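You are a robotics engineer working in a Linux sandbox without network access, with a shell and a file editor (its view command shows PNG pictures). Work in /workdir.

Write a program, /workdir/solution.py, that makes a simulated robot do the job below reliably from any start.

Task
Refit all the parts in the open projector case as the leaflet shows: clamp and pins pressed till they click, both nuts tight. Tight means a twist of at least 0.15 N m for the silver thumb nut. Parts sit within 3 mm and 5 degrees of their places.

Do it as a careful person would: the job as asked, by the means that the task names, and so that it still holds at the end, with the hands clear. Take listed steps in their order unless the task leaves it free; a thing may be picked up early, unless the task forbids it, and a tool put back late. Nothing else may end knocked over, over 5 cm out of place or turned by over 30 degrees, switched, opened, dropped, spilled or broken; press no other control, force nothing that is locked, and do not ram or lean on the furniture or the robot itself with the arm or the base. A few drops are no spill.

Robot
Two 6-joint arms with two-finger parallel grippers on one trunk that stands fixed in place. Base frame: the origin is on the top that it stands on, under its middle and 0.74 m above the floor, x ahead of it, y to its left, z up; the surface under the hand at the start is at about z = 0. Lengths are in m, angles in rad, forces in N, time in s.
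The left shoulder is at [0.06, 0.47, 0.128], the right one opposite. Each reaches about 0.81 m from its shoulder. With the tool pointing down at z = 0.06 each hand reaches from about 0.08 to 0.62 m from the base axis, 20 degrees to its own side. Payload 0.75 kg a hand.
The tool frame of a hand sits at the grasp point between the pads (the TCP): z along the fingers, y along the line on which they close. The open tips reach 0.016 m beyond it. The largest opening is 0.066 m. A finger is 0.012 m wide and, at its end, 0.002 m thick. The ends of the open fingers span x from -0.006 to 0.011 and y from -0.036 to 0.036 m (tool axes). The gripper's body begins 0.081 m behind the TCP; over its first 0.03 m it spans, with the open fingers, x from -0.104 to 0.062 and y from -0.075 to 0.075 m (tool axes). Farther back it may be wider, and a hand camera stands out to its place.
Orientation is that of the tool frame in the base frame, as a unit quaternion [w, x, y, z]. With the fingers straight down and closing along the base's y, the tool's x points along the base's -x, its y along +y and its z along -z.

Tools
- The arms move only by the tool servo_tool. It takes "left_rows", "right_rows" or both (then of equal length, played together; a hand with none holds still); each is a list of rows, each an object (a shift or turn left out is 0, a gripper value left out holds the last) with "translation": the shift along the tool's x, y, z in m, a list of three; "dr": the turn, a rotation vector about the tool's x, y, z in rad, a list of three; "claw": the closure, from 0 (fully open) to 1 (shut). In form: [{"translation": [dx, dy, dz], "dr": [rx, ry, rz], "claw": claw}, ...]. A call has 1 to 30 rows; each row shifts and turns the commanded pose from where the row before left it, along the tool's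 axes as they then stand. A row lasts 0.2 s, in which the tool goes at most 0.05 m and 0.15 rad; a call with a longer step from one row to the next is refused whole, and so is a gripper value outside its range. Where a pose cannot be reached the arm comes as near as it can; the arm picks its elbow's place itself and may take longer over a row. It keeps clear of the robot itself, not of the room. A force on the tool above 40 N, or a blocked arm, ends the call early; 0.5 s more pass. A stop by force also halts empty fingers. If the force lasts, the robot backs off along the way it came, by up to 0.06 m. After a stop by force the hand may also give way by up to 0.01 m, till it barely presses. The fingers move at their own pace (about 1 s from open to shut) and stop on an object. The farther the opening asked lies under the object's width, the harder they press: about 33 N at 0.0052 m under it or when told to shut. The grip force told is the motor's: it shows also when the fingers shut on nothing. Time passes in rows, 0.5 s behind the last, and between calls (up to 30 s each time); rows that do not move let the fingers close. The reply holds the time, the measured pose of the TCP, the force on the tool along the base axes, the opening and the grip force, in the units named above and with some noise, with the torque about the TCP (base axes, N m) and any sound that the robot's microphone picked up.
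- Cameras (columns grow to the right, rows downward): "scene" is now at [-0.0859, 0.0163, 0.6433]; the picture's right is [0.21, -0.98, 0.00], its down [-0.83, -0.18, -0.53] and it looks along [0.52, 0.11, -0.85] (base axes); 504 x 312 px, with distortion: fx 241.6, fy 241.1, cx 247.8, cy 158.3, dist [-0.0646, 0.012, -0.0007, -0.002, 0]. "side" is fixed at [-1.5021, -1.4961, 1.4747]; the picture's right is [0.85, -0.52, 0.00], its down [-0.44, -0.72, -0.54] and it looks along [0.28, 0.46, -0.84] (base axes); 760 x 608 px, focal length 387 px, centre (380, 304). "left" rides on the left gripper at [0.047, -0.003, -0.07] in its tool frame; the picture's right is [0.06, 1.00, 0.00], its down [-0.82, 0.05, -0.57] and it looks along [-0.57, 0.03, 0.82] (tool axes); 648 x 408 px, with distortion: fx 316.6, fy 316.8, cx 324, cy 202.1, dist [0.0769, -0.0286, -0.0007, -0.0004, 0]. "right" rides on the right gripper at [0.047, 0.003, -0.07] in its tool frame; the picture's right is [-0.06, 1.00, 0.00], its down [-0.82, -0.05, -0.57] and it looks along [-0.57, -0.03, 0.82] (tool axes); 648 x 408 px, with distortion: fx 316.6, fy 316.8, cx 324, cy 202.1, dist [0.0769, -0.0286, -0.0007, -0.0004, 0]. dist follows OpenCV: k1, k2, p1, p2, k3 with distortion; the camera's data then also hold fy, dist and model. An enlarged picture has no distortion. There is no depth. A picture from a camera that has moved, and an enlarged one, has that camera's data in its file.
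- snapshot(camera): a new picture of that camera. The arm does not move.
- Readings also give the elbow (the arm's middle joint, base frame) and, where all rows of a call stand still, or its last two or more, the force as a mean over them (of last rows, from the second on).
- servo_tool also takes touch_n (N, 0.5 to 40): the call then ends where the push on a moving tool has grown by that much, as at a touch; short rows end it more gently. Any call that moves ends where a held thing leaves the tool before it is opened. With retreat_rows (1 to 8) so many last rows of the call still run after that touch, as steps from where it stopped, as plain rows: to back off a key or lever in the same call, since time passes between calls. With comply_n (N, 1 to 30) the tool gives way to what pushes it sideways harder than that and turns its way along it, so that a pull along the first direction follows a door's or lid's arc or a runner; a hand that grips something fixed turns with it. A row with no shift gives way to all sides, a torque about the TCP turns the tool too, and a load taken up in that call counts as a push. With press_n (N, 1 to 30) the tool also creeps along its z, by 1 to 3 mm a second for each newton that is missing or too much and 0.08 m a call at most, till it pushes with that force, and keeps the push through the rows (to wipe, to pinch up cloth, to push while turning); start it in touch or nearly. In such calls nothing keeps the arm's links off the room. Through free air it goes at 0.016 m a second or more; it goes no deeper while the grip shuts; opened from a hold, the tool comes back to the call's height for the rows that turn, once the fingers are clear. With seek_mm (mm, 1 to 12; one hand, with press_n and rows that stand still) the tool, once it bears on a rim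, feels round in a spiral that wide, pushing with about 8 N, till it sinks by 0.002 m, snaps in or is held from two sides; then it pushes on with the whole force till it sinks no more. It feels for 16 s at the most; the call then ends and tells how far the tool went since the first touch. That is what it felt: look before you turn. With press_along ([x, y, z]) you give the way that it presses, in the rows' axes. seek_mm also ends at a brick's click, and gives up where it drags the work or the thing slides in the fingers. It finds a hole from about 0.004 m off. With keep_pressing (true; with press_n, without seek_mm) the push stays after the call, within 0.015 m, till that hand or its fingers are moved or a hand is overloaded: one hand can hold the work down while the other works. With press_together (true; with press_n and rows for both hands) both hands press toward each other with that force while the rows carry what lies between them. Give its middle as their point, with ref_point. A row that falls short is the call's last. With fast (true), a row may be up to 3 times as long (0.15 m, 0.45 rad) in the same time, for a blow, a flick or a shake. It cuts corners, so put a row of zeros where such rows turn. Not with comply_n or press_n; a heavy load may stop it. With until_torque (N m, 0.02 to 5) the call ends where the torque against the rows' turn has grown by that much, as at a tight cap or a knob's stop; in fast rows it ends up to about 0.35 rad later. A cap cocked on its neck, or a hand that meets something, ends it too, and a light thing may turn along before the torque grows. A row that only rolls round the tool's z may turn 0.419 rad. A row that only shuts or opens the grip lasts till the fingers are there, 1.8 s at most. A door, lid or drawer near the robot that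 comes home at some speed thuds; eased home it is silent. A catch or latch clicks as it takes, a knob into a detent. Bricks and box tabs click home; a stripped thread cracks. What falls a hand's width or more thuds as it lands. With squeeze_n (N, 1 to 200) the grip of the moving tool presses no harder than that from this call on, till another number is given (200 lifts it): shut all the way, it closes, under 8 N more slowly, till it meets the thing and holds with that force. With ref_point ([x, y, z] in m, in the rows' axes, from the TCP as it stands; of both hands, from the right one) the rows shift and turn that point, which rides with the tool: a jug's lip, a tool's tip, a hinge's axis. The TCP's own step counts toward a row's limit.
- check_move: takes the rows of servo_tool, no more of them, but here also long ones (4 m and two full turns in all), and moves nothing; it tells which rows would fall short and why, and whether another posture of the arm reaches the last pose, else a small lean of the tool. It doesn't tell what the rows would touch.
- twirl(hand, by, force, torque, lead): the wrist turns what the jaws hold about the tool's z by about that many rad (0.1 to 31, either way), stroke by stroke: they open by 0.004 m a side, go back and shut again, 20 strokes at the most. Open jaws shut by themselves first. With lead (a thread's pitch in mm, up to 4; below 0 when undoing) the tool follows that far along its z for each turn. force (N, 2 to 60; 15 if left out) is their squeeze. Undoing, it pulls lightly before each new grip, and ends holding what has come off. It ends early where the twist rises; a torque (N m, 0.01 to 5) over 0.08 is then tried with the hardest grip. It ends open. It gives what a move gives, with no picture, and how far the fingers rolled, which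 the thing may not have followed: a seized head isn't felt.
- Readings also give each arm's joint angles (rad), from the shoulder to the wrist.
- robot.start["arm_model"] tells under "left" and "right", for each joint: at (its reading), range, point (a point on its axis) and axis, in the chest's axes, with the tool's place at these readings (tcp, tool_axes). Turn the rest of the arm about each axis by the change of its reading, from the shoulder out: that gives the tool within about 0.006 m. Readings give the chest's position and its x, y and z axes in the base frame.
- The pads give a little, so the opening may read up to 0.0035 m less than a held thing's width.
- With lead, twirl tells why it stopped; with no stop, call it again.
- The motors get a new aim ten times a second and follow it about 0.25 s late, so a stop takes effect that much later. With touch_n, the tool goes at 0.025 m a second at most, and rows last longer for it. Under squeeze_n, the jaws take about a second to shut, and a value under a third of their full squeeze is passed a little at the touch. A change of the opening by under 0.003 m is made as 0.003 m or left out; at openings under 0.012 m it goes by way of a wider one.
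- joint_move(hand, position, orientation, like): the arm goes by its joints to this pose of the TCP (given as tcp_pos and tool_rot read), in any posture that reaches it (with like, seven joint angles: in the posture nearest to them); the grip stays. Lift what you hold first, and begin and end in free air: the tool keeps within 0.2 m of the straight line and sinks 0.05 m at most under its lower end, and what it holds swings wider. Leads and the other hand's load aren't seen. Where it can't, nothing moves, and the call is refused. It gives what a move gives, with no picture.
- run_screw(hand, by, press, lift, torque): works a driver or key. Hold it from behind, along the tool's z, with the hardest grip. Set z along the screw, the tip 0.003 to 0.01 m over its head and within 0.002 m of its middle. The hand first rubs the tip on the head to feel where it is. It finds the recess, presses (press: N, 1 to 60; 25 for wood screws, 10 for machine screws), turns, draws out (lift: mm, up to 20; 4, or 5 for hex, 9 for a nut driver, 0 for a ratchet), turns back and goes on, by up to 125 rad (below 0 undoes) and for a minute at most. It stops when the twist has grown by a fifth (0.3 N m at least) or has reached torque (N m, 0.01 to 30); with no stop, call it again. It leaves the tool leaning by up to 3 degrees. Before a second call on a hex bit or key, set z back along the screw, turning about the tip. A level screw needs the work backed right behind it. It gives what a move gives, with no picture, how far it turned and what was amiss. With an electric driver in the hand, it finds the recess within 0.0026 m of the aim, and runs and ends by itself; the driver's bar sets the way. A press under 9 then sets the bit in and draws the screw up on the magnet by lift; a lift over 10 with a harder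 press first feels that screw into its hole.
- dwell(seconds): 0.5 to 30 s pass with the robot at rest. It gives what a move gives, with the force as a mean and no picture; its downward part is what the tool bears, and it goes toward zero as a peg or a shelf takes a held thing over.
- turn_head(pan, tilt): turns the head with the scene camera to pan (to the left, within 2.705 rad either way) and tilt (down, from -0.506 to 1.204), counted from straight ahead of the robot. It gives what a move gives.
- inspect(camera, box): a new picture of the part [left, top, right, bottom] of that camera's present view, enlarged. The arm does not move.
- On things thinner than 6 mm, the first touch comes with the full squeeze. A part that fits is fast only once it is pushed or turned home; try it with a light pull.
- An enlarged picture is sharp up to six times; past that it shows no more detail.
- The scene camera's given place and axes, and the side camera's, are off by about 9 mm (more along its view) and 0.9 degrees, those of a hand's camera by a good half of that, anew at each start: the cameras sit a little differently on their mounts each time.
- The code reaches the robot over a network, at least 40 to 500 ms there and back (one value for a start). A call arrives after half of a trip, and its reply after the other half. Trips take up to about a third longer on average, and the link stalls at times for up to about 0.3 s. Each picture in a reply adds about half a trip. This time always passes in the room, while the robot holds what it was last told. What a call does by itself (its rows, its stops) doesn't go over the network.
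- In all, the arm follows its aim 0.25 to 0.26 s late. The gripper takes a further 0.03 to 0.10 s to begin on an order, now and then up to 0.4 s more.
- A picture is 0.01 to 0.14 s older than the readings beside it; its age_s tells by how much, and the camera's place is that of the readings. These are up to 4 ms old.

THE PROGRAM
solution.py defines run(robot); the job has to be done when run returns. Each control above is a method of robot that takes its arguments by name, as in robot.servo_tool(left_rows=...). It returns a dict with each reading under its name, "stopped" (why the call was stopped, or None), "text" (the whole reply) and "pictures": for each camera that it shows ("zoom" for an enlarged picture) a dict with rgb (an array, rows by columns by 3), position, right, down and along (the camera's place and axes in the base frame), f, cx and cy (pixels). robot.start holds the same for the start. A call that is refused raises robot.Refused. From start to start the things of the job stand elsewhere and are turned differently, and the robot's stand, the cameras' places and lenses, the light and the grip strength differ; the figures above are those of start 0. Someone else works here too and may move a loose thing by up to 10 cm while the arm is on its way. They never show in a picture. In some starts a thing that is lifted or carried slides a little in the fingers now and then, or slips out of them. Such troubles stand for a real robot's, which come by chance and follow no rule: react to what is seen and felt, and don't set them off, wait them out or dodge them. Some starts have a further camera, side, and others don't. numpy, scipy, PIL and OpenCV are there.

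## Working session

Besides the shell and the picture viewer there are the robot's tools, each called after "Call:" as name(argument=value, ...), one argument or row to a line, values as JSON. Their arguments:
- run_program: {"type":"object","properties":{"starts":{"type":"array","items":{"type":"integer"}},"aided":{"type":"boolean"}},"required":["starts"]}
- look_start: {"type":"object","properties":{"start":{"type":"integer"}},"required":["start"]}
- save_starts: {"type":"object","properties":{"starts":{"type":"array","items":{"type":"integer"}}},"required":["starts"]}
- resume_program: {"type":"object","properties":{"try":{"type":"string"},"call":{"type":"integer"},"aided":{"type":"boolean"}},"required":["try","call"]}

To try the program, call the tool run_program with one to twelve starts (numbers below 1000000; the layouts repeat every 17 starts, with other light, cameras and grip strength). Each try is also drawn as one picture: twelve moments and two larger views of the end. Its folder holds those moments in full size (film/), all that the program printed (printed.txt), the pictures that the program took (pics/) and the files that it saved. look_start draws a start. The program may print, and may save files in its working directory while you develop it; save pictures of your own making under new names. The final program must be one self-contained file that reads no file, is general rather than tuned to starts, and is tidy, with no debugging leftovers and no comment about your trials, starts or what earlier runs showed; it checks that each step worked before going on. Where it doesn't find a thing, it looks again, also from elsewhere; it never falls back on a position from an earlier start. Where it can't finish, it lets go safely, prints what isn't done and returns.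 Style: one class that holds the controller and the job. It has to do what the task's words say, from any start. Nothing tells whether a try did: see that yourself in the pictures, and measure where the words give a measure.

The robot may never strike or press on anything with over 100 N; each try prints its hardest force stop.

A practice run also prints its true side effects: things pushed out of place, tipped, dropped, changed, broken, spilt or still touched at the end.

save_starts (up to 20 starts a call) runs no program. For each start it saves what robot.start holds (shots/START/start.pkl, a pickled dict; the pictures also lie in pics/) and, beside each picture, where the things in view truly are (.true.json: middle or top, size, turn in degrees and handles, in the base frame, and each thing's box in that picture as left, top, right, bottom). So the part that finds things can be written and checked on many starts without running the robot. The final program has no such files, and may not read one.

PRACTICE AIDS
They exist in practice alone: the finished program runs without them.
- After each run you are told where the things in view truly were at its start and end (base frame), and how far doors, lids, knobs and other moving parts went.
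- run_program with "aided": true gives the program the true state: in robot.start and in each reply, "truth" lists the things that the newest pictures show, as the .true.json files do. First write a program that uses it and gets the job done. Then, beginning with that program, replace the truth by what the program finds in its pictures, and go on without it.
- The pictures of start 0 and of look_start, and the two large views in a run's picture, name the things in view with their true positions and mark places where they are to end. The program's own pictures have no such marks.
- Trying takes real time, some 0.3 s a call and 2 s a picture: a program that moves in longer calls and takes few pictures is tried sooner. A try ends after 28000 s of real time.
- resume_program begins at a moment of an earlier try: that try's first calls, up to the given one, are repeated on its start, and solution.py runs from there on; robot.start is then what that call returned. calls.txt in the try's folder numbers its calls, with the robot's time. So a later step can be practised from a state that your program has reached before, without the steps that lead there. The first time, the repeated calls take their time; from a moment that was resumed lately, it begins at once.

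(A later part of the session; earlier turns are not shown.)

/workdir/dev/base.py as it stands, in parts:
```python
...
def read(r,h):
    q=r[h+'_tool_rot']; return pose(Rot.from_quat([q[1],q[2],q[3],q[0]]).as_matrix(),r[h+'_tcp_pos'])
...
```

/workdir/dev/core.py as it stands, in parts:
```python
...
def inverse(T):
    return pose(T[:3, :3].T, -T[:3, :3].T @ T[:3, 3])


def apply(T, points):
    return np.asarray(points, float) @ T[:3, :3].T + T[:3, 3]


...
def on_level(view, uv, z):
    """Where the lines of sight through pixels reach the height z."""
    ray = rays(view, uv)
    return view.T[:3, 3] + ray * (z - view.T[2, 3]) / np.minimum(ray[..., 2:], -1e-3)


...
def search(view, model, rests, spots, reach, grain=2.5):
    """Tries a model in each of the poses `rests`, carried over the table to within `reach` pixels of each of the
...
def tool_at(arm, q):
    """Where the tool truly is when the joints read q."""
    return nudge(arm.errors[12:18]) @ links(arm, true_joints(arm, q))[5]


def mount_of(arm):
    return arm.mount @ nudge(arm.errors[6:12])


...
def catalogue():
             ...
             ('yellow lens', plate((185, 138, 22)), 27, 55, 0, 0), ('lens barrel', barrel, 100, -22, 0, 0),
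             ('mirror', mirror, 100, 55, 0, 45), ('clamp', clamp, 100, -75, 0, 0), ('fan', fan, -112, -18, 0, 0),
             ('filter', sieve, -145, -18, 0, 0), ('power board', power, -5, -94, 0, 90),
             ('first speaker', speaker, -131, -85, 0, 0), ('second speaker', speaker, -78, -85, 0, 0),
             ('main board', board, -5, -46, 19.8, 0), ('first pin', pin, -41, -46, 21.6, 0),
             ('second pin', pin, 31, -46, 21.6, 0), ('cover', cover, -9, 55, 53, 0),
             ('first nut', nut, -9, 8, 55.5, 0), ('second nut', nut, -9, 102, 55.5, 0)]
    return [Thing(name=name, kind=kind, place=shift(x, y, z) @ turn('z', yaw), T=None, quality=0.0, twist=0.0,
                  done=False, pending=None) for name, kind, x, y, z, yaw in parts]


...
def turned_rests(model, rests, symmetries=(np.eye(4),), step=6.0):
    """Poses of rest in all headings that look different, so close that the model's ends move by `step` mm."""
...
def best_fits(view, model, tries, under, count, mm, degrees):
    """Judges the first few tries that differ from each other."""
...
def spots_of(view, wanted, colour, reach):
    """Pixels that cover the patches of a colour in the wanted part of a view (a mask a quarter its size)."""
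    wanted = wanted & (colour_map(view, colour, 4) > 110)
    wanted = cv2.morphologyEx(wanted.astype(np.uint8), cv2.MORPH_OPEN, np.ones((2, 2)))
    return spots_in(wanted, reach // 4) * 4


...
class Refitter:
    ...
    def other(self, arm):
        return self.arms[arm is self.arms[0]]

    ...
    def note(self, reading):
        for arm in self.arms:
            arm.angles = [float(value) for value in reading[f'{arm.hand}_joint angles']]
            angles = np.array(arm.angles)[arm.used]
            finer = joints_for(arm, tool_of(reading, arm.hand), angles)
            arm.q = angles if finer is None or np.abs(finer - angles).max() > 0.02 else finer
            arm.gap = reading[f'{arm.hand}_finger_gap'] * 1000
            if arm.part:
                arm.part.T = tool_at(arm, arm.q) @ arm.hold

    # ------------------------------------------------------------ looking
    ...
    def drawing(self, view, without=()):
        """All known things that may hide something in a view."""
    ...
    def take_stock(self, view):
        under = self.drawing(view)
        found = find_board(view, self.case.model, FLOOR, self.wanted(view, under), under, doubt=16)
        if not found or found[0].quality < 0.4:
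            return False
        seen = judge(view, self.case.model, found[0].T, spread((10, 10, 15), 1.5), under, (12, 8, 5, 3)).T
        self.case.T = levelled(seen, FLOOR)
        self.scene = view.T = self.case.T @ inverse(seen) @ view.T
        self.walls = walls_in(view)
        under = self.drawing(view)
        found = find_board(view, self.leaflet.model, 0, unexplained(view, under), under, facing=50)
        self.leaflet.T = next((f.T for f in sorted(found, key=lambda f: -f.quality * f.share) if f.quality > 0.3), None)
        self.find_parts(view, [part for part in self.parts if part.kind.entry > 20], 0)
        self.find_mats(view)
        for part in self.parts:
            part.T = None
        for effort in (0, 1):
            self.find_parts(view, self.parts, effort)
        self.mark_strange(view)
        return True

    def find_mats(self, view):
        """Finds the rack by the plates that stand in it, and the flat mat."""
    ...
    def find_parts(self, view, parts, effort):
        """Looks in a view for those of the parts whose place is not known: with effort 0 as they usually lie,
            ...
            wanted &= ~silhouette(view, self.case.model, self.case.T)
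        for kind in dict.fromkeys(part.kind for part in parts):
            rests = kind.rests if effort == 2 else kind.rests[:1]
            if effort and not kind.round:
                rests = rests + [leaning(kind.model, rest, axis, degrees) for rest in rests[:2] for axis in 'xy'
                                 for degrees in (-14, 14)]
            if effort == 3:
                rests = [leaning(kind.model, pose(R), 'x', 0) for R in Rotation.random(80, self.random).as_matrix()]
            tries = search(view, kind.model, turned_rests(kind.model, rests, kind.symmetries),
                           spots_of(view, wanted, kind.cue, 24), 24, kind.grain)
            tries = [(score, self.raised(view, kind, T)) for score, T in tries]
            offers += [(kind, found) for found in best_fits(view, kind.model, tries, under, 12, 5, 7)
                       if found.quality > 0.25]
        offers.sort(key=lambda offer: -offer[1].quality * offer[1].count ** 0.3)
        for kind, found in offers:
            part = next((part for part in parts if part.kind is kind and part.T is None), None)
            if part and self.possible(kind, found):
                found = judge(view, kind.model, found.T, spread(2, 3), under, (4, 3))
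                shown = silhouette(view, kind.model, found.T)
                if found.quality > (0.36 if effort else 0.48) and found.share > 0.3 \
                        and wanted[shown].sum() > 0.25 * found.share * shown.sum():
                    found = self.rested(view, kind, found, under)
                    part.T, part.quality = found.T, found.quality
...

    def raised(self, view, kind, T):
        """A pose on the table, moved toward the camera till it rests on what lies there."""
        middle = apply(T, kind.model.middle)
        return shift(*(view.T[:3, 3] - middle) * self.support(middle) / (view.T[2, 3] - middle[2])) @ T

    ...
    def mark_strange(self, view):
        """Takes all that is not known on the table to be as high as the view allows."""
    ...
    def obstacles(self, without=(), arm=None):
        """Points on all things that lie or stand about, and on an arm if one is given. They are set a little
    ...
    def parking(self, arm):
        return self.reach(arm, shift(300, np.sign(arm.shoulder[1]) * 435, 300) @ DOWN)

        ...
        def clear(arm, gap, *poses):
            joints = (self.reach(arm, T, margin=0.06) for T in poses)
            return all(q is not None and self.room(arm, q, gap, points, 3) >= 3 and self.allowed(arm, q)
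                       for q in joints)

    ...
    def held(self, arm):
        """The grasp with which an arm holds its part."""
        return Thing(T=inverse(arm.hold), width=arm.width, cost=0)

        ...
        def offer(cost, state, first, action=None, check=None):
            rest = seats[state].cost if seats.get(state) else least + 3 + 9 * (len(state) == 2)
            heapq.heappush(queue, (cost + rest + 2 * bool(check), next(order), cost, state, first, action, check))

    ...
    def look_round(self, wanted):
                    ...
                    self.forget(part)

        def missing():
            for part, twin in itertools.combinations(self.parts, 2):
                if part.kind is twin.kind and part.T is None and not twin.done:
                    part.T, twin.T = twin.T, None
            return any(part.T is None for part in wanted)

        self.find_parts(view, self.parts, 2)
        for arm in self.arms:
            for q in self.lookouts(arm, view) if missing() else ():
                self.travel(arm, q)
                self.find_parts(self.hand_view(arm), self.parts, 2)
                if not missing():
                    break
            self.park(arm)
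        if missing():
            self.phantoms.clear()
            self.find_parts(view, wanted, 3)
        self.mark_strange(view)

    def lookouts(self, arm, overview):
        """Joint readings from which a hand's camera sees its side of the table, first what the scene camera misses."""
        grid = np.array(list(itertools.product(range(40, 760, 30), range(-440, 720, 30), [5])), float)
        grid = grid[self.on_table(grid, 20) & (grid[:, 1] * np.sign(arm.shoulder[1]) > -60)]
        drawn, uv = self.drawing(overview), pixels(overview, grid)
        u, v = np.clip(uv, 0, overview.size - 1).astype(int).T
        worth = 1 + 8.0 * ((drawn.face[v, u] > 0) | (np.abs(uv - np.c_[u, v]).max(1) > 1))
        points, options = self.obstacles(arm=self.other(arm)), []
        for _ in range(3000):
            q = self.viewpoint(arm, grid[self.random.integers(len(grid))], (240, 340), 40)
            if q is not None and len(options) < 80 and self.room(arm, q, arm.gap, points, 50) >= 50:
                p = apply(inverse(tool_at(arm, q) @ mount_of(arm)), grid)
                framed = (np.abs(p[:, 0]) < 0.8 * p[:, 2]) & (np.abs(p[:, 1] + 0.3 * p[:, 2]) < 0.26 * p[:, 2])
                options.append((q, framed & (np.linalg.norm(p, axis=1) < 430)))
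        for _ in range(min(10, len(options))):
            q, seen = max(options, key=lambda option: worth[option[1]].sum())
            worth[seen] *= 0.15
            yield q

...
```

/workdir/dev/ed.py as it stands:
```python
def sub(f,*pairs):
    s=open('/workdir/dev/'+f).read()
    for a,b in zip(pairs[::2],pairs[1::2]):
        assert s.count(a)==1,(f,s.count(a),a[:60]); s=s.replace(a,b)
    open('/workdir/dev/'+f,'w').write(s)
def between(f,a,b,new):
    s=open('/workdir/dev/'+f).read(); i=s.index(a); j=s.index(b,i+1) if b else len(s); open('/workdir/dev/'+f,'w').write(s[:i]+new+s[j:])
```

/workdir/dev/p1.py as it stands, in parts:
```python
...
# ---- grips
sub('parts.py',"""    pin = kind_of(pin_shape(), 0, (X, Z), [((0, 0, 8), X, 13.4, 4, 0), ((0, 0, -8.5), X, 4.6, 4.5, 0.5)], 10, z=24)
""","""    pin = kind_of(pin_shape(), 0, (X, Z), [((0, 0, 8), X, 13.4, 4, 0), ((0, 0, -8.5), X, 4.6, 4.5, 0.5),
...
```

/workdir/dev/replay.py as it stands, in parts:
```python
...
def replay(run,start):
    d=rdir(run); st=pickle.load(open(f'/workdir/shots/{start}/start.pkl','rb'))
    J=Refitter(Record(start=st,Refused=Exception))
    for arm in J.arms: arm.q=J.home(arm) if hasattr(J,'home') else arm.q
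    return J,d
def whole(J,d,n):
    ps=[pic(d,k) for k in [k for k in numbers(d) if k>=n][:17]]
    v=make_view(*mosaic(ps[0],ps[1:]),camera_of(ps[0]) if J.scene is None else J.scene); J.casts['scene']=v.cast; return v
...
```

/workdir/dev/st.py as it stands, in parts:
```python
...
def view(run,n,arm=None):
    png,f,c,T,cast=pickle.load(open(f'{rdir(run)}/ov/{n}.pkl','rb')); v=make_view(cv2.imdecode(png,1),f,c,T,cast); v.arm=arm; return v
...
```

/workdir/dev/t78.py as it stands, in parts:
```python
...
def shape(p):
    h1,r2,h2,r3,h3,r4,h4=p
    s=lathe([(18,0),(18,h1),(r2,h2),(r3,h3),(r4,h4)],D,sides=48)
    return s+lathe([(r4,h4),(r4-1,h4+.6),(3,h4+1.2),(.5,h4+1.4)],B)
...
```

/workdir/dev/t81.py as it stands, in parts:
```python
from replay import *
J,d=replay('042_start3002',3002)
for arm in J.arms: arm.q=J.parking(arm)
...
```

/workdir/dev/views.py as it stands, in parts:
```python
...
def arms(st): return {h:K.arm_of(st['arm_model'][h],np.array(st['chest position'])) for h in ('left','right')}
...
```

```bash
cd /workdir/dev; export OMP_NUM_THREADS=1 OPENBLAS_NUM_THREADS=1; stat -c %y ../runs/041_start2016/printed.txt; mkdir -p bak; cp job1.py job4.py parts.py bak/; python - <<'E'
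from ed import *
sub('parts.py',"done=False, pending=None) for name","done=False, pending=None, last=None) for name")
sub('job1.py','''                arm.part.T = tool_at(arm, arm.q) @ arm.hold
''','''                arm.part.T = arm.part.last = tool_at(arm, arm.q) @ arm.hold
''',
'''            self.find_parts(view, self.parts, effort)
        self.mark_strange(view)
''','''            self.find_parts(view, self.parts, effort)
        for part in self.parts:
            part.last = part.T
        self.mark_strange(view)
''')
between('job1.py','''            tries = search(view, kind.model, turned_rests(kind.model, rests''','''        for kind, found in offers:''',
'''            spots = spots_of(view, wanted, kind.cue, 24)
            offers += self.offers(view, kind, rests, spots, under)
            if effort == 2:
                near = spots[self.nearness(kind, on_level(view, spots, 20)) > 0.15]
                offers += self.offers(view, kind, rests, near, under)
                offers += self.offers(view, kind, rests[:1], spots, under)
        offers.sort(key=lambda offer: -offer[1].quality * offer[1].count ** 0.3
                    * (1 + 0.3 * self.nearness(offer[0], offer[1].T[:3, 3])))
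''')
sub('job1.py','''    def raised(self, view, kind, T):''','''    def offers(self, view, kind, rests, spots, under):
        """The best fits of a kind of part around some spots of a view."""
        tries = search(view, kind.model, turned_rests(kind.model, rests, kind.symmetries), spots, 24, kind.grain)
        tries = [(score, self.raised(view, kind, T)) for score, T in tries]
        return [(kind, found) for found in best_fits(view, kind.model, tries, under, 12, 5, 7) if found.quality > 0.25]

    def nearness(self, kind, points):
        """How near (0 to 1) points lie to where a loose part of a kind was first seen or last held."""
        places = [part.last[:2, 3] for part in self.parts
                  if part.kind is kind and not part.done and part.last is not None]
        return sum((np.exp(-((points[..., :2] - place) ** 2).sum(-1) / 120 ** 2) for place in places),
                   np.zeros(points.shape[:-1])).clip(0, 1)

    def raised(self, view, kind, T):''')
sub('job4.py','''        self.find_parts(view, self.parts, 2)
        for arm in self.arms:
            for q in self.lookouts(arm, view) if missing() else ():''','''        misled = any(sum(kind is part.kind for kind, _ in self.phantoms) > 2 for part in wanted)
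        if not misled:
            self.find_parts(view, self.parts, 2)
        for arm in self.arms:
            for q in self.lookouts(arm, view, wanted) if missing() else ():''',
'''    def lookouts(self, arm, overview):
        """Joint readings from which a hand's camera sees its side of the table, first what the scene camera misses."""''',
'''    def lookouts(self, arm, overview, wanted):
        """Joint readings from which a hand's camera sees its side of the table: first where the wanted parts last
        were, and what the scene camera misses."""''',
'''        points, options = self.obstacles(arm=self.other(arm)), []
        for _ in range(3000):''','''        worth += sum(40 * self.nearness(part.kind, grid) for part in wanted if part.T is None)
        points, options = self.obstacles(arm=self.other(arm)), []
        for _ in range(3000):''',
'''            self.phantoms.clear()
            self.find_parts(view, wanted, 3)''','''            self.phantoms.clear()
            for effort in (2, 3) if misled else (3,):
                self.find_parts(view, wanted, effort)''')
E
python make.py; awk 'length>120' core.py; grep -n -A36 "^def search(" vision.py | cut -d- -f2-; grep -n -A5 "^def on_level" vision.py;  grep -n -A12 "^def spots_in" vision.py; cat > t82.py <<'E'
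from replay import *
J,d=replay('042_start3002',3002)
for arm in J.arms: arm.q=J.parking(arm)
v=whole(J,d,7); J.take_stock(v)
part=J.parts[1]; kind=part.kind
J.parts[0].T=J.case.T@J.parts[0].place; J.parts[0].done=True
for n in (189,228,274,312,340,405):
    part.T=None; v=whole(J,d,n); t=time.time()
    J.find_parts(v,[part],2); print(n,None if part.T is None else (apply(part.T,kind.model.middle),part.T[2,:3],part.T[:3,0],part.quality),'%.0fs'%(time.time()-t),flush=True)
print(len(list(J.lookouts(J.arms[0],v,[part]))))
part.T=None
print(J.offers(v,kind,kind.rests,np.zeros((0,2)),J.drawing(v)), J.nearness(kind,on_level(v,np.zeros((0,2)),20)))
for q in list(J.lookouts(J.arms[0],v,[part]))[:3]:
    C=tool_at(J.arms[0],q)@mount_of(J.arms[0]); p=apply(inverse(C),(543,576,25)); print(p/p[2],p[2])
E
timeout 280 python t82.py
```

```text
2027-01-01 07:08:37.067247046 +0000
2578 lines
293:def search(view, model, rests, spots, reach, grain=2.5):
    """Tries a model in each of the poses `rests`, carried over the table to within `reach` pixels of each of the
    pixels `spots`. Gives the best (score, pose) of each try, the best first. `grain` is the step in mm."""
    if not len(spots):
        return []
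    far = np.median(apply(inverse(view.T), on_level(view, spots, 0))[:, 2])
    scale = int(np.clip(round(grain * view.f / far), 2, 10))
    r = int(np.ceil(reach / scale))
    maps = np.array(edge_maps(view, scale) + [colour_map(view, c, scale) for c in model.palette])
    maps = np.pad(maps, ((0, 0), (2 * r + 1, 2 * r + 1), (2 * r + 1, 2 * r + 1)), constant_values=40)
    patches = np.lib.stride_tricks.sliding_window_view(maps, (2 * r + 1, 2 * r + 1), (1, 2))
    last, back, found = np.array(patches.shape[:0:-1][2:]) - 1, inverse(view.T), []
    for rest in rests:
        middle = apply(rest, model.middle)
        for spot, place in zip(spots, on_level(view, spots, middle[2])):
            M = back @ shift(*(place - middle)) @ rest
            shape = template(model, -M[:3, :3].T @ M[:3, 3] - model.middle)
            points, n = apply(M, shape.points), len(shape.tangents)
            along = shape.tangents @ M[:3, :3].T
            along = along[:, :2] - points[:n, :2] * (along[:, 2:] / points[:n, 2:])
            layers = np.r_[np.round(np.arctan2(along[:, 0], -along[:, 1]) * 8 / np.pi).astype(int) % 8, shape.kinds + 8]
            u, v = np.clip(np.round(project(view, points) / scale).astype(int) + r + 1, 0, last).T
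            answers = patches[layers, v, u]
            score = answers[:n].sum(0, np.uint16).astype(np.float32) * answers[n:].sum(0, np.uint16)
            j, i = divmod(int(score.argmax()), 2 * r + 1)
            found.append((score[j, i] / (n * len(shape.kinds) * 255 ** 2), spot + (np.array([i, j]) - r) * scale, rest))
    found.sort(key=lambda f: -f[0])
    return [(score, shift(*(on_level(view, uv, apply(rest, model.middle)[2]) - apply(rest, model.middle))) @ rest)
            for score, uv, rest in found[:300]]


def search_eye(views, models, steps):
    """Of many small steps of a camera, the ones that lay each model best on the edges in its view."""
    score = 0
    for view, model in zip(views, models):
        line, maps = outline(view, model, np.eye(4), gap=8), np.array(edge_maps(view, 4))
        layers = np.round(np.arctan2(line.across[:, 1], line.across[:, 0]) * 8 / np.pi).astype(int) % 8
55:def on_level(view, uv, z):
56-    """Where the lines of sight through pixels reach the height z."""
57-    ray = rays(view, uv)
58-    return view.T[:3, 3] + ray * (z - view.T[2, 3]) / np.minimum(ray[..., 2:], -1e-3)
59-
60-
336:def spots_in(mask, reach):
337-    """Pixels, twice `reach` apart, that cover a mask."""
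338-    near = cv2.dilate(mask, np.ones((2 * reach + 1, 2 * reach + 1)))[reach::2 * reach, reach::2 * reach]
339-    return np.argwhere(near)[:, ::-1] * 2.0 * reach + reach
340-
341-
342-def mosaic(whole, tiles):
343-    """One picture, its focal length and centre, from enlarged parts of the picture `whole`."""
344-    def mapping(picture, f, centre):
345-        k = f / picture['f']
346-        return np.c_[np.eye(2) * k, centre - k * (np.array([picture['cx'], picture['cy']]) - 0.5)]
347-
348-    k = np.median([tile['f'] for tile in tiles]) / whole['f']
189 (array([544. , 572.8,  25. ]), array([ 0.,  0., -1.]), array([ 0.7, -0.7,  0. ]), np.float64(0.5059090281068818)) 14s
228 (array([542.6, 571.7,  25. ]), array([ 0., -0.,  1.]), array([ 0.7, -0.7,  0. ]), np.float64(0.49622233683081496)) 12s
274 (array([543.9, 572.7,  25. ]), array([ 0.,  0., -1.]), array([ 0.7, -0.7,  0. ]), np.float64(0.48822483759520274)) 12s
312 (array([543.4, 572.3,  25. ]), array([ 0.,  0., -1.]), array([ 0.7, -0.7,  0. ]), np.float64(0.5049729659904421)) 12s
340 (array([542.8, 571.9,  25. ]), array([-0., -0.,  1.]), array([ 0.7, -0.7, -0. ]), np.float64(0.5398397470545783)) 11s
405 (array([544.4, 573.3,  25.1]), array([ 0.,  0., -1.]), array([ 0.7, -0.7,  0. ]), np.float64(0.4897123166967451)) 11s
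10
[] []
[-0.4 -0.2  1. ] 330.1002627007951
[-0.7 -0.9  1. ] 262.01031520709785
[-0.9 -0.3  1. ] 289.0635547894516
```

```bash
cd /workdir/dev; ls -la --time-style=full-iso *.py | tail -30; grep -n "def find_parts" -A90 job*.py | head -220
```

```text
-rw-r--r-- 1 agent agent   1581 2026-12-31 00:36:58.062545568 +0000 t6.py
-rw-r--r-- 1 agent agent    238 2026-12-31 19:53:16.432690010 +0000 t60.py
-rw-r--r-- 1 agent agent    847 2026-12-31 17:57:31.936436195 +0000 t61.py
-rw-r--r-- 1 agent agent   1121 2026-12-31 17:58:17.332437854 +0000 t62.py
-rw-r--r-- 1 agent agent    899 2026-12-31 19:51:50.822473077 +0000 t63.py
-rw-r--r-- 1 agent agent   1606 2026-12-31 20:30:21.756771344 +0000 t64.py
-rw-r--r-- 1 agent agent    930 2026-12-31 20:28:35.508767461 +0000 t65.py
-rw-r--r-- 1 agent agent    667 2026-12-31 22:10:27.896990864 +0000 t66.py
-rw-r--r-- 1 agent agent    598 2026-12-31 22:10:28.168990874 +0000 t67.py
-rw-r--r-- 1 agent agent   1137 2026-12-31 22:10:47.903951849 +0000 t68.py
-rw-r--r-- 1 agent agent   1921 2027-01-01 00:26:52.313289998 +0000 t69.py
-rw-r--r-- 1 agent agent   1628 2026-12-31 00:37:31.615614408 +0000 t7.py
-rw-r--r-- 1 agent agent   1525 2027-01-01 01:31:56.569110520 +0000 t70.py
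-rw-r--r-- 1 agent agent   1283 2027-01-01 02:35:01.753571040 +0000 t71.py
-rw-r--r-- 1 agent agent   1558 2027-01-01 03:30:40.817693081 +0000 t72.py
-rw-r--r-- 1 agent agent   1336 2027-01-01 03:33:09.247402015 +0000 t73.py
-rw-r--r-- 1 agent agent   1633 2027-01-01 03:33:31.315409649 +0000 t74.py
-rw-r--r-- 1 agent agent    656 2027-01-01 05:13:15.304625096 +0000 t75.py
-rw-r--r-- 1 agent agent   1254 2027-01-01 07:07:32.450363158 +0000 t76.py
-rw-r--r-- 1 agent agent    604 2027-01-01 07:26:35.950830640 +0000 t77.py
-rw-r--r-- 1 agent agent   2038 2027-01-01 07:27:20.782212078 +0000 t78.py
-rw-r--r-- 1 agent agent   1466 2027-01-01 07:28:46.210215200 +0000 t79.py
-rw-r--r-- 1 agent agent   1143 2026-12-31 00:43:48.019467563 +0000 t8.py
-rw-r--r-- 1 agent agent    591 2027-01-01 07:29:19.324126792 +0000 t80.py
-rw-r--r-- 1 agent agent   1313 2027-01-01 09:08:47.942434559 +0000 t81.py
-rw-r--r-- 1 agent agent    803 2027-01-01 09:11:06.986889327 +0000 t82.py
-rw-r--r-- 1 agent agent    778 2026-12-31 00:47:24.029755487 +0000 t9.py
-rw-r--r-- 1 agent agent   2795 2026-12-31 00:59:40.609015694 +0000 views.py
-rw-r--r-- 1 agent agent  20309 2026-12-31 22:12:51.766380036 +0000 vision.py
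-rw-r--r-- 1 agent agent  11770 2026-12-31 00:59:40.595507805 +0000 vision_old.py
job1.py:248:    def find_parts(self, view, parts, effort):
job1.py-249-        """Looks in a view for those of the parts whose place is not known: with effort 0 as they usually lie,
job1.py-250-        with 1 also leaning, with 2 also fallen over or in the case, with 3 in any posture."""
job1.py-251-        parts = [part for part in parts if part.T is None]
job1.py-252-        if not parts:
job1.py-253-            return
job1.py-254-        under = self.drawing(view)
job1.py-255-        wanted, offers = self.wanted(view, under) & (ground_of(view)[..., 1] > -470), []
job1.py-256-        if effort < 2:
job1.py-257-            wanted &= ~silhouette(view, self.case.model, self.case.T)
job1.py-258-        for kind in dict.fromkeys(part.kind for part in parts):
job1.py-259-            rests = kind.rests if effort == 2 else kind.rests[:1]
job1.py-260-            if effort and not kind.round:
job1.py-261-                rests = rests + [leaning(kind.model, rest, axis, degrees) for rest in rests[:2] for axis in 'xy'
job1.py-262-                                 for degrees in (-14, 14)]
job1.py-263-            if effort == 3:
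job1.py-264-                rests = [leaning(kind.model, pose(R), 'x', 0) for R in Rotation.random(80, self.random).as_matrix()]
job1.py-265-            spots = spots_of(view, wanted, kind.cue, 24)
job1.py-266-            offers += self.offers(view, kind, rests, spots, under)
job1.py-267-            if effort == 2:
job1.py-268-                near = spots[self.nearness(kind, on_level(view, spots, 20)) > 0.15]
job1.py-269-                offers += self.offers(view, kind, rests, near, under)
job1.py-270-                offers += self.offers(view, kind, rests[:1], spots, under)
job1.py-271-        offers.sort(key=lambda offer: -offer[1].quality * offer[1].count ** 0.3
job1.py-272-                    * (1 + 0.3 * self.nearness(offer[0], offer[1].T[:3, 3])))
job1.py-273-        for kind, found in offers:
job1.py-274-            part = next((part for part in parts if part.kind is kind and part.T is None), None)
job1.py-275-            if part and self.possible(kind, found):
job1.py-276-                found = judge(view, kind.model, found.T, spread(2, 3), under, (4, 3))
job1.py-277-                shown = silhouette(view, kind.model, found.T)
job1.py-278-                if found.quality > (0.36 if effort else 0.48) and found.share > 0.3 \
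job1.py-279-                        and wanted[shown].sum() > 0.25 * found.share * shown.sum():
job1.py-280-                    found = self.rested(view, kind, found, under)
job1.py-281-                    part.T, part.quality = found.T, found.quality
job1.py-282-                    under, wanted = render(view, [(kind.model, part.T)], under), wanted & ~shown
job1.py-283-
job1.py-284-    def offers(self, view, kind, rests, spots, under):
job1.py-285-        """The best fits of a kind of part around some spots of a view."""
job1.py-286-        tries = search(view, kind.model, turned_rests(kind.model, rests, kind.symmetries), spots, 24, kind.grain)
job1.py-287-        tries = [(score, self.raised(view, kind, T)) for score, T in tries]
job1.py-288-        return [(kind, found) for found in best_fits(view, kind.model, tries, under, 12, 5, 7) if found.quality > 0.25]
job1.py-289-
job1.py-290-    def nearness(self, kind, points):
job1.py-291-        """How near (0 to 1) points lie to where a loose part of a kind was first seen or last held."""
job1.py-292-        places = [part.last[:2, 3] for part in self.parts
job1.py-293-                  if part.kind is kind and not part.done and part.last is not None]
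job1.py-294-        return sum((np.exp(-((points[..., :2] - place) ** 2).sum(-1) / 120 ** 2) for place in places),
job1.py-295-                   np.zeros(points.shape[:-1])).clip(0, 1)
job1.py-296-
job1.py-297-    def raised(self, view, kind, T):
job1.py-298-        """A pose on the table, moved toward the camera till it rests on what lies there."""
job1.py-299-        middle = apply(T, kind.model.middle)
job1.py-300-        return shift(*(view.T[:3, 3] - middle) * self.support(middle) / (view.T[2, 3] - middle[2])) @ T
job1.py-301-
job1.py-302-    def possible(self, kind, found):
job1.py-303-        """Whether a part may lie as found: not within another thing, nor where it was often looked for in vain."""
job1.py-304-        T, middle = found.T, apply(found.T, kind.model.middle)
job1.py-305-        in_vain = sum(other is kind and np.linalg.norm(middle - place) < 10 for other, place in self.phantoms)
job1.py-306-        if in_vain > (3 if found.quality > 0.6 else 1):
job1.py-307-            return False
job1.py-308-        cloud = apply(T, kind.cloud)
job1.py-309-        return self.on_table(middle) and middle[1] > -480 and -16 < cloud[:, 2].min() < 75 and all(
job1.py-310-            distance(part.kind.solid, apply(inverse(part.T), cloud), 1) > -4
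job1.py-311-            and distance(kind.solid, apply(inverse(T) @ part.T, part.kind.cloud), 1) > -4
job1.py-312-            for part in self.parts if part.T is not None)
job1.py-313-
job1.py-314-    def rested(self, view, kind, found, under):
job1.py-315-        """A fit, made again with the part flat on its support if the view allows that."""
job1.py-316-        middle = apply(found.T, kind.model.middle)
job1.py-317-        for rest in kind.rests:
job1.py-318-            ups = [S[:3, :3] @ rest[2, :3] for S in kind.symmetries]
job1.py-319-            up = found.T[:3, :3] @ max(ups, key=lambda u: found.T[2, :3] @ u)
job1.py-320-            if up[2] > 0.975:
job1.py-321-                sideways = up @ found.T[:3, 2] if kind.round else 0
job1.py-322-                up = up if not kind.round or abs(sideways) > 0.9 else \
job1.py-323-                    unit(Z + (sideways - found.T[2, 2]) * found.T[:3, 2])
job1.py-324-                T = shift(*middle) @ pose(rotation_of(np.cross(up, Z))) @ shift(*-middle) @ found.T
job1.py-325-                drop = apply(T, kind.model.corners)[:, 2].min() - self.support(middle)
job1.py-326-                T = shift(*(middle - view.T[:3, 3]) * drop / (view.T[2, 3] - middle[2])) @ T
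job1.py-327-                flat = judge(view, kind.model, T, upright_spread(T, (2, 2, 0.3), (0.4, 0.4, 3), kind.model.middle),
job1.py-328-                             under, (4, 3))
job1.py-329-                if abs(drop) < 0.03 * np.linalg.norm(middle - view.T[:3, 3]) and flat.quality > 0.93 * found.quality:
job1.py-330-                    return flat
job1.py-331-        return found
job1.py-332-
job1.py-333-    def mark_strange(self, view):
job1.py-334-        """Takes all that is not known on the table to be as high as the view allows."""
job1.py-335-        wanted, ground = self.wanted(view, self.drawing(view)).astype(np.uint8), ground_of(view)
job1.py-336-        wanted, last = cv2.morphologyEx(wanted, cv2.MORPH_OPEN, np.ones((5, 5))), np.array(wanted.shape[::-1]) - 1
job1.py-337-        points, columns = [NO_POINTS], thinned(ground[(wanted > 0) & self.on_table(ground, 25)], 8)
job1.py-338-        columns = columns[np.array([not self.support(point) for point in columns], bool)]
```

```bash
cd /workdir/dev; cat t82.py; diff bak/job1.py job1.py; diff bak/job4.py job4.py; diff bak/parts.py parts.py
```

```text
from replay import *
J,d=replay('042_start3002',3002)
for arm in J.arms: arm.q=J.parking(arm)
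v=whole(J,d,7); J.take_stock(v)
part=J.parts[1]; kind=part.kind
J.parts[0].T=J.case.T@J.parts[0].place; J.parts[0].done=True
for n in (189,228,274,312,340,405):
    part.T=None; v=whole(J,d,n); t=time.time()
    J.find_parts(v,[part],2); print(n,None if part.T is None else (apply(part.T,kind.model.middle),part.T[2,:3],part.T[:3,0],part.quality),'%.0fs'%(time.time()-t),flush=True)
print(len(list(J.lookouts(J.arms[0],v,[part]))))
part.T=None
print(J.offers(v,kind,kind.rests,np.zeros((0,2)),J.drawing(v)), J.nearness(kind,on_level(v,np.zeros((0,2)),20)))
for q in list(J.lookouts(J.arms[0],v,[part]))[:3]:
    C=tool_at(J.arms[0],q)@mount_of(J.arms[0]); p=apply(inverse(C),(543,576,25)); print(p/p[2],p[2])
119c119
<                 arm.part.T = tool_at(arm, arm.q) @ arm.hold
---
>                 arm.part.T = arm.part.last = tool_at(arm, arm.q) @ arm.hold
227a228,229
>         for part in self.parts:
>             part.last = part.T
263,268c265,272
<             tries = search(view, kind.model, turned_rests(kind.model, rests, kind.symmetries),
<                            spots_of(view, wanted, kind.cue, 24), 24, kind.grain)
<             tries = [(score, self.raised(view, kind, T)) for score, T in tries]
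<             offers += [(kind, found) for found in best_fits(view, kind.model, tries, under, 12, 5, 7)
<                        if found.quality > 0.25]
<         offers.sort(key=lambda offer: -offer[1].quality * offer[1].count ** 0.3)
---
>             spots = spots_of(view, wanted, kind.cue, 24)
>             offers += self.offers(view, kind, rests, spots, under)
>             if effort == 2:
>                 near = spots[self.nearness(kind, on_level(view, spots, 20)) > 0.15]
>                 offers += self.offers(view, kind, rests, near, under)
>                 offers += self.offers(view, kind, rests[:1], spots, under)
>         offers.sort(key=lambda offer: -offer[1].quality * offer[1].count ** 0.3
>                     * (1 + 0.3 * self.nearness(offer[0], offer[1].T[:3, 3])))
278a283,295
> 
>     def offers(self, view, kind, rests, spots, under):
>         """The best fits of a kind of part around some spots of a view."""
>         tries = search(view, kind.model, turned_rests(kind.model, rests, kind.symmetries), spots, 24, kind.grain)
>         tries = [(score, self.raised(view, kind, T)) for score, T in tries]
>         return [(kind, found) for found in best_fits(view, kind.model, tries, under, 12, 5, 7) if found.quality > 0.25]
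> 
>     def nearness(self, kind, points):
>         """How near (0 to 1) points lie to where a loose part of a kind was first seen or last held."""
>         places = [part.last[:2, 3] for part in self.parts
>                   if part.kind is kind and not part.done and part.last is not None]
>         return sum((np.exp(-((points[..., :2] - place) ** 2).sum(-1) / 120 ** 2) for place in places),
>                    np.zeros(points.shape[:-1])).clip(0, 1)
420c420,422
<         self.find_parts(view, self.parts, 2)
---
>         misled = any(sum(kind is part.kind for kind, _ in self.phantoms) > 2 for part in wanted)
>         if not misled:
>             self.find_parts(view, self.parts, 2)
422c424
<             for q in self.lookouts(arm, view) if missing() else ():
---
>             for q in self.lookouts(arm, view, wanted) if missing() else ():
430c432,433
<             self.find_parts(view, wanted, 3)
---
>             for effort in (2, 3) if misled else (3,):
>                 self.find_parts(view, wanted, effort)
433,434c436,438
<     def lookouts(self, arm, overview):
<         """Joint readings from which a hand's camera sees its side of the table, first what the scene camera misses."""
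---
>     def lookouts(self, arm, overview, wanted):
>         """Joint readings from which a hand's camera sees its side of the table: first where the wanted parts last
>         were, and what the scene camera misses."""
439a444
>         worth += sum(40 * self.nearness(part.kind, grid) for part in wanted if part.T is None)
131c131
<                   done=False, pending=None) for name, kind, x, y, z, yaw in parts]
---
>                   done=False, pending=None, last=None) for name, kind, x, y, z, yaw in parts]
```

```bash
cd /workdir/dev; export OMP_NUM_THREADS=1 OPENBLAS_NUM_THREADS=1
python - <<'E'
s=open('job1.py').read()
old="""        offers.sort(key=lambda offer: -offer[1].quality * offer[1].count ** 0.3
                    * (1 + 0.3 * self.nearness(offer[0], offer[1].T[:3, 3])))
"""
new="""        offers.sort(key=lambda offer: -self.promise(*offer))
"""
assert old in s
s=s.replace(old,new)
old="""    def nearness(self, kind, points):
"""
new="""    def promise(self, kind, found):
        \"\"\"The rank of a fit: how well it matches, with more for the usual posture and for the last known place.\"\"\"
        usual = max(found.T[2, :3] @ S[:3, :3] @ kind.rests[0][2, :3] for S in kind.symmetries) > 0.9
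        return found.quality * found.count ** 0.3 * (1 + 0.2 * usual) * (1 + 0.3 * self.nearness(kind, found.T[:3, 3]))

    def nearness(self, kind, points):
"""
s=s.replace(old,new)
open('job1.py','w').write(s)
E
cat make.py | head -40; python make.py; sed -n 395,470p job1.py; (time python t82.py) 2>&1 | tail -20
```

```text
import re,sys
HEAD='''"""Refits the parts of an open projector case with two arms, going by the cameras alone."""
import heapq
import itertools
from contextlib import suppress
from functools import partial
from types import SimpleNamespace as Record

import cv2
import numpy as np
from scipy.spatial import ConvexHull, cKDTree
from scipy.spatial.transform import Rotation
'''
def source():
    out=HEAD
    for f in 'geom vision kin scenery parts detect job1 job2 job3 job4'.split():
        s=re.sub(r'^(from \S+ import .*|import \S+)\n','',open(f'/workdir/dev/{f}.py').read(),flags=re.M).strip('\n')
        out+=('\n' if s.startswith('    ') else '\n\n')+s+'\n'
    return out
if __name__=='__main__':
    s=source(); open('/workdir/dev/core.py','w').write(s)
    if len(sys.argv)>1: open('/workdir/solution.py','w').write(s if sys.argv[1]=='final' else s.replace('            part.T, part.done = found.T, False\n','            part.T, part.done = found.T, False\n        return found.score, off, tilt\n').replace('inverse(tool) @ found.T, found.T\n','inverse(tool) @ found.T, found.T\n        return found.score\n')+'\n\n'+open('/workdir/dev/trace.txt').read()+open(f'/workdir/dev/{sys.argv[1]}.txt').read())
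    print(len(s.splitlines()),'lines')
2582 lines
189 (array([544. , 572.5,  24. ]), array([ 0., -0.,  1.]), array([ 0.7, -0.7,  0. ]), np.float64(0.529086529315849)) 13s
228 (array([542.6, 571.7,  25. ]), array([ 0., -0.,  1.]), array([ 0.7, -0.7,  0. ]), np.float64(0.49622233683081496)) 11s
274 (array([543., 572.,  25.]), array([ 0., -0.,  1.]), array([ 0.7, -0.7,  0. ]), np.float64(0.5040300900586072)) 11s
312 (array([537.9, 567. ,  28.7]), array([ 0. , -0.3,  1. ]), array([ 0.7, -0.7,  0. ]), np.float64(0.5227640097072682)) 12s
340 (array([542.8, 571.9,  25. ]), array([-0., -0.,  1.]), array([ 0.7, -0.7, -0. ]), np.float64(0.5398397470545783)) 11s
405 (array([542.9, 571.8,  25. ]), array([ 0., -0.,  1.]), array([ 0.7, -0.7,  0. ]), np.float64(0.5088793019637159)) 11s
10
[] []
[-0.4 -0.2  1. ] 330.1002627007951
[-0.7 -0.9  1. ] 262.01031520709785
[-0.9 -0.3  1. ] 289.0635547894516

real	1m53.083s
user	1m57.858s
sys	0m0.515s
```

```bash
cd /workdir/dev; export OMP_NUM_THREADS=1 OPENBLAS_NUM_THREADS=1
python make.py final; cp ../solution.py final_c.py; cd ..; python -c "import solution; print('ok', solution.run)"; awk 'length>120' solution.py | wc -l; python -m pyflakes solution.py 2>&1 | head; diff dev/final_b.py solution.py; grep -n "lookouts(" solution.py
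```

```text
2582 lines
ok <function run at 0x7f8536f5f2e0>
0
python3.13: No module named pyflakes
974c974
<                   done=False, pending=None) for name, kind, x, y, z, yaw in parts]
---
>                   done=False, pending=None, last=None) for name, kind, x, y, z, yaw in parts]
1213c1213
<                 arm.part.T = tool_at(arm, arm.q) @ arm.hold
---
>                 arm.part.T = arm.part.last = tool_at(arm, arm.q) @ arm.hold
1321a1322,1323
>         for part in self.parts:
>             part.last = part.T
1357,1362c1359,1365
<             tries = search(view, kind.model, turned_rests(kind.model, rests, kind.symmetries),
<                            spots_of(view, wanted, kind.cue, 24), 24, kind.grain)
<             tries = [(score, self.raised(view, kind, T)) for score, T in tries]
<             offers += [(kind, found) for found in best_fits(view, kind.model, tries, under, 12, 5, 7)
<                        if found.quality > 0.25]
<         offers.sort(key=lambda offer: -offer[1].quality * offer[1].count ** 0.3)
---
>             spots = spots_of(view, wanted, kind.cue, 24)
>             offers += self.offers(view, kind, rests, spots, under)
>             if effort == 2:
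>                 near = spots[self.nearness(kind, on_level(view, spots, 20)) > 0.15]
>                 offers += self.offers(view, kind, rests, near, under)
>                 offers += self.offers(view, kind, rests[:1], spots, under)
>         offers.sort(key=lambda offer: -self.promise(*offer))
1373a1377,1394
>     def offers(self, view, kind, rests, spots, under):
>         """The best fits of a kind of part around some spots of a view."""
>         tries = search(view, kind.model, turned_rests(kind.model, rests, kind.symmetries), spots, 24, kind.grain)
>         tries = [(score, self.raised(view, kind, T)) for score, T in tries]
>         return [(kind, found) for found in best_fits(view, kind.model, tries, under, 12, 5, 7) if found.quality > 0.25]
> 
>     def promise(self, kind, found):
>         """The rank of a fit: how well it matches, with more for the usual posture and for the last known place."""
>         usual = max(found.T[2, :3] @ S[:3, :3] @ kind.rests[0][2, :3] for S in kind.symmetries) > 0.9
>         return found.quality * found.count ** 0.3 * (1 + 0.2 * usual) * (1 + 0.3 * self.nearness(kind, found.T[:3, 3]))
> 
>     def nearness(self, kind, points):
>         """How near (0 to 1) points lie to where a loose part of a kind was first seen or last held."""
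>         places = [part.last[:2, 3] for part in self.parts
>                   if part.kind is kind and not part.done and part.last is not None]
>         return sum((np.exp(-((points[..., :2] - place) ** 2).sum(-1) / 120 ** 2) for place in places),
>                    np.zeros(points.shape[:-1])).clip(0, 1)
> 
2431c2452,2454
<         self.find_parts(view, self.parts, 2)
---
>         misled = any(sum(kind is part.kind for kind, _ in self.phantoms) > 2 for part in wanted)
>         if not misled:
>             self.find_parts(view, self.parts, 2)
2433c2456
<             for q in self.lookouts(arm, view) if missing() else ():
---
>             for q in self.lookouts(arm, view, wanted) if missing() else ():
2441c2464,2465
<             self.find_parts(view, wanted, 3)
---
>             for effort in (2, 3) if misled else (3,):
>                 self.find_parts(view, wanted, effort)
2444,2445c2468,2470
<     def lookouts(self, arm, overview):
<         """Joint readings from which a hand's camera sees its side of the table, first what the scene camera misses."""
---
>     def lookouts(self, arm, overview, wanted):
>         """Joint readings from which a hand's camera sees its side of the table: first where the wanted parts last
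>         were, and what the scene camera misses."""
2450a2476
>         worth += sum(40 * self.nearness(part.kind, grid) for part in wanted if part.T is None)
2456:            for q in self.lookouts(arm, view, wanted) if missing() else ():
2468:    def lookouts(self, arm, overview, wanted):
```

```bash
cd /workdir; grep -n "promise\|\.offers\|nearness\|\.last\b" solution.py; sed -n 2440,2490p solution.py
```

```text
238:        face, nearness = np.zeros((height, width), np.int32), np.zeros((height, width), np.float32)
241:        face, nearness = under.face.copy(), under.nearness.copy()
271:            win = (mask > 0) & (depth > nearness[y0:y1, x0:x1])
272:            nearness[y0:y1, x0:x1][win] = depth[win]
275:    return Record(face=face, nearness=nearness, normals=normals, colours=colours, firsts=firsts,
286:        under = Record(**{**vars(under), 'face': under.face[area], 'nearness': under.nearness[area]})
308:        depths.append(1 / np.maximum(drawn.nearness[v, u], 1e-5) - points[:, 2])
450:        inner = T[:3, 3] + rays(line.window, np.c_[u, v]) / line.drawn.nearness[v, u][:, None]
1213:                arm.part.T = arm.part.last = tool_at(arm, arm.q) @ arm.hold
1323:            part.last = part.T
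1360:            offers += self.offers(view, kind, rests, spots, under)
1362:                near = spots[self.nearness(kind, on_level(view, spots, 20)) > 0.15]
1363:                offers += self.offers(view, kind, rests, near, under)
1364:                offers += self.offers(view, kind, rests[:1], spots, under)
1365:        offers.sort(key=lambda offer: -self.promise(*offer))
1383:    def promise(self, kind, found):
1386:        return found.quality * found.count ** 0.3 * (1 + 0.2 * usual) * (1 + 0.3 * self.nearness(kind, found.T[:3, 3]))
1388:    def nearness(self, kind, points):
1390:        places = [part.last[:2, 3] for part in self.parts
1391:                  if part.kind is kind and not part.done and part.last is not None]
2476:        worth += sum(40 * self.nearness(part.kind, grid) for part in wanted if part.T is None)
                model = part.kind.model
                found = judge(view, model, part.T, spread(2, 3), self.drawing(view, [part]), (6, 4, 3))
                moved_by = np.linalg.norm(apply(found.T, model.middle) - apply(part.T, model.middle))
                if found.share > 0.5 and (found.quality < 0.3 or moved_by > 2.5):
                    self.forget(part)

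        def missing():
            for part, twin in itertools.combinations(self.parts, 2):
                if part.kind is twin.kind and part.T is None and not twin.done:
                    part.T, twin.T = twin.T, None
            return any(part.T is None for part in wanted)

        misled = any(sum(kind is part.kind for kind, _ in self.phantoms) > 2 for part in wanted)
        if not misled:
            self.find_parts(view, self.parts, 2)
        for arm in self.arms:
            for q in self.lookouts(arm, view, wanted) if missing() else ():
                self.travel(arm, q)
                self.find_parts(self.hand_view(arm), self.parts, 2)
                if not missing():
                    break
            self.park(arm)
        if missing():
            self.phantoms.clear()
            for effort in (2, 3) if misled else (3,):
                self.find_parts(view, wanted, effort)
        self.mark_strange(view)

    def lookouts(self, arm, overview, wanted):
        """Joint readings from which a hand's camera sees its side of the table: first where the wanted parts last
        were, and what the scene camera misses."""
        grid = np.array(list(itertools.product(range(40, 760, 30), range(-440, 720, 30), [5])), float)
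        grid = grid[self.on_table(grid, 20) & (grid[:, 1] * np.sign(arm.shoulder[1]) > -60)]
        drawn, uv = self.drawing(overview), pixels(overview, grid)
        u, v = np.clip(uv, 0, overview.size - 1).astype(int).T
        worth = 1 + 8.0 * ((drawn.face[v, u] > 0) | (np.abs(uv - np.c_[u, v]).max(1) > 1))
        worth += sum(40 * self.nearness(part.kind, grid) for part in wanted if part.T is None)
        points, options = self.obstacles(arm=self.other(arm)), []
        for _ in range(3000):
            q = self.viewpoint(arm, grid[self.random.integers(len(grid))], (240, 340), 40)
            if q is not None and len(options) < 80 and self.room(arm, q, arm.gap, points, 50) >= 50:
                p = apply(inverse(tool_at(arm, q) @ mount_of(arm)), grid)
                framed = (np.abs(p[:, 0]) < 0.8 * p[:, 2]) & (np.abs(p[:, 1] + 0.3 * p[:, 2]) < 0.26 * p[:, 2])
                options.append((q, framed & (np.linalg.norm(p, axis=1) < 430)))
        for _ in range(min(10, len(options))):
            q, seen = max(options, key=lambda option: worth[option[1]].sum())
            worth[seen] *= 0.15
            yield q

    # ------------------------------------------------------------ the job
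```

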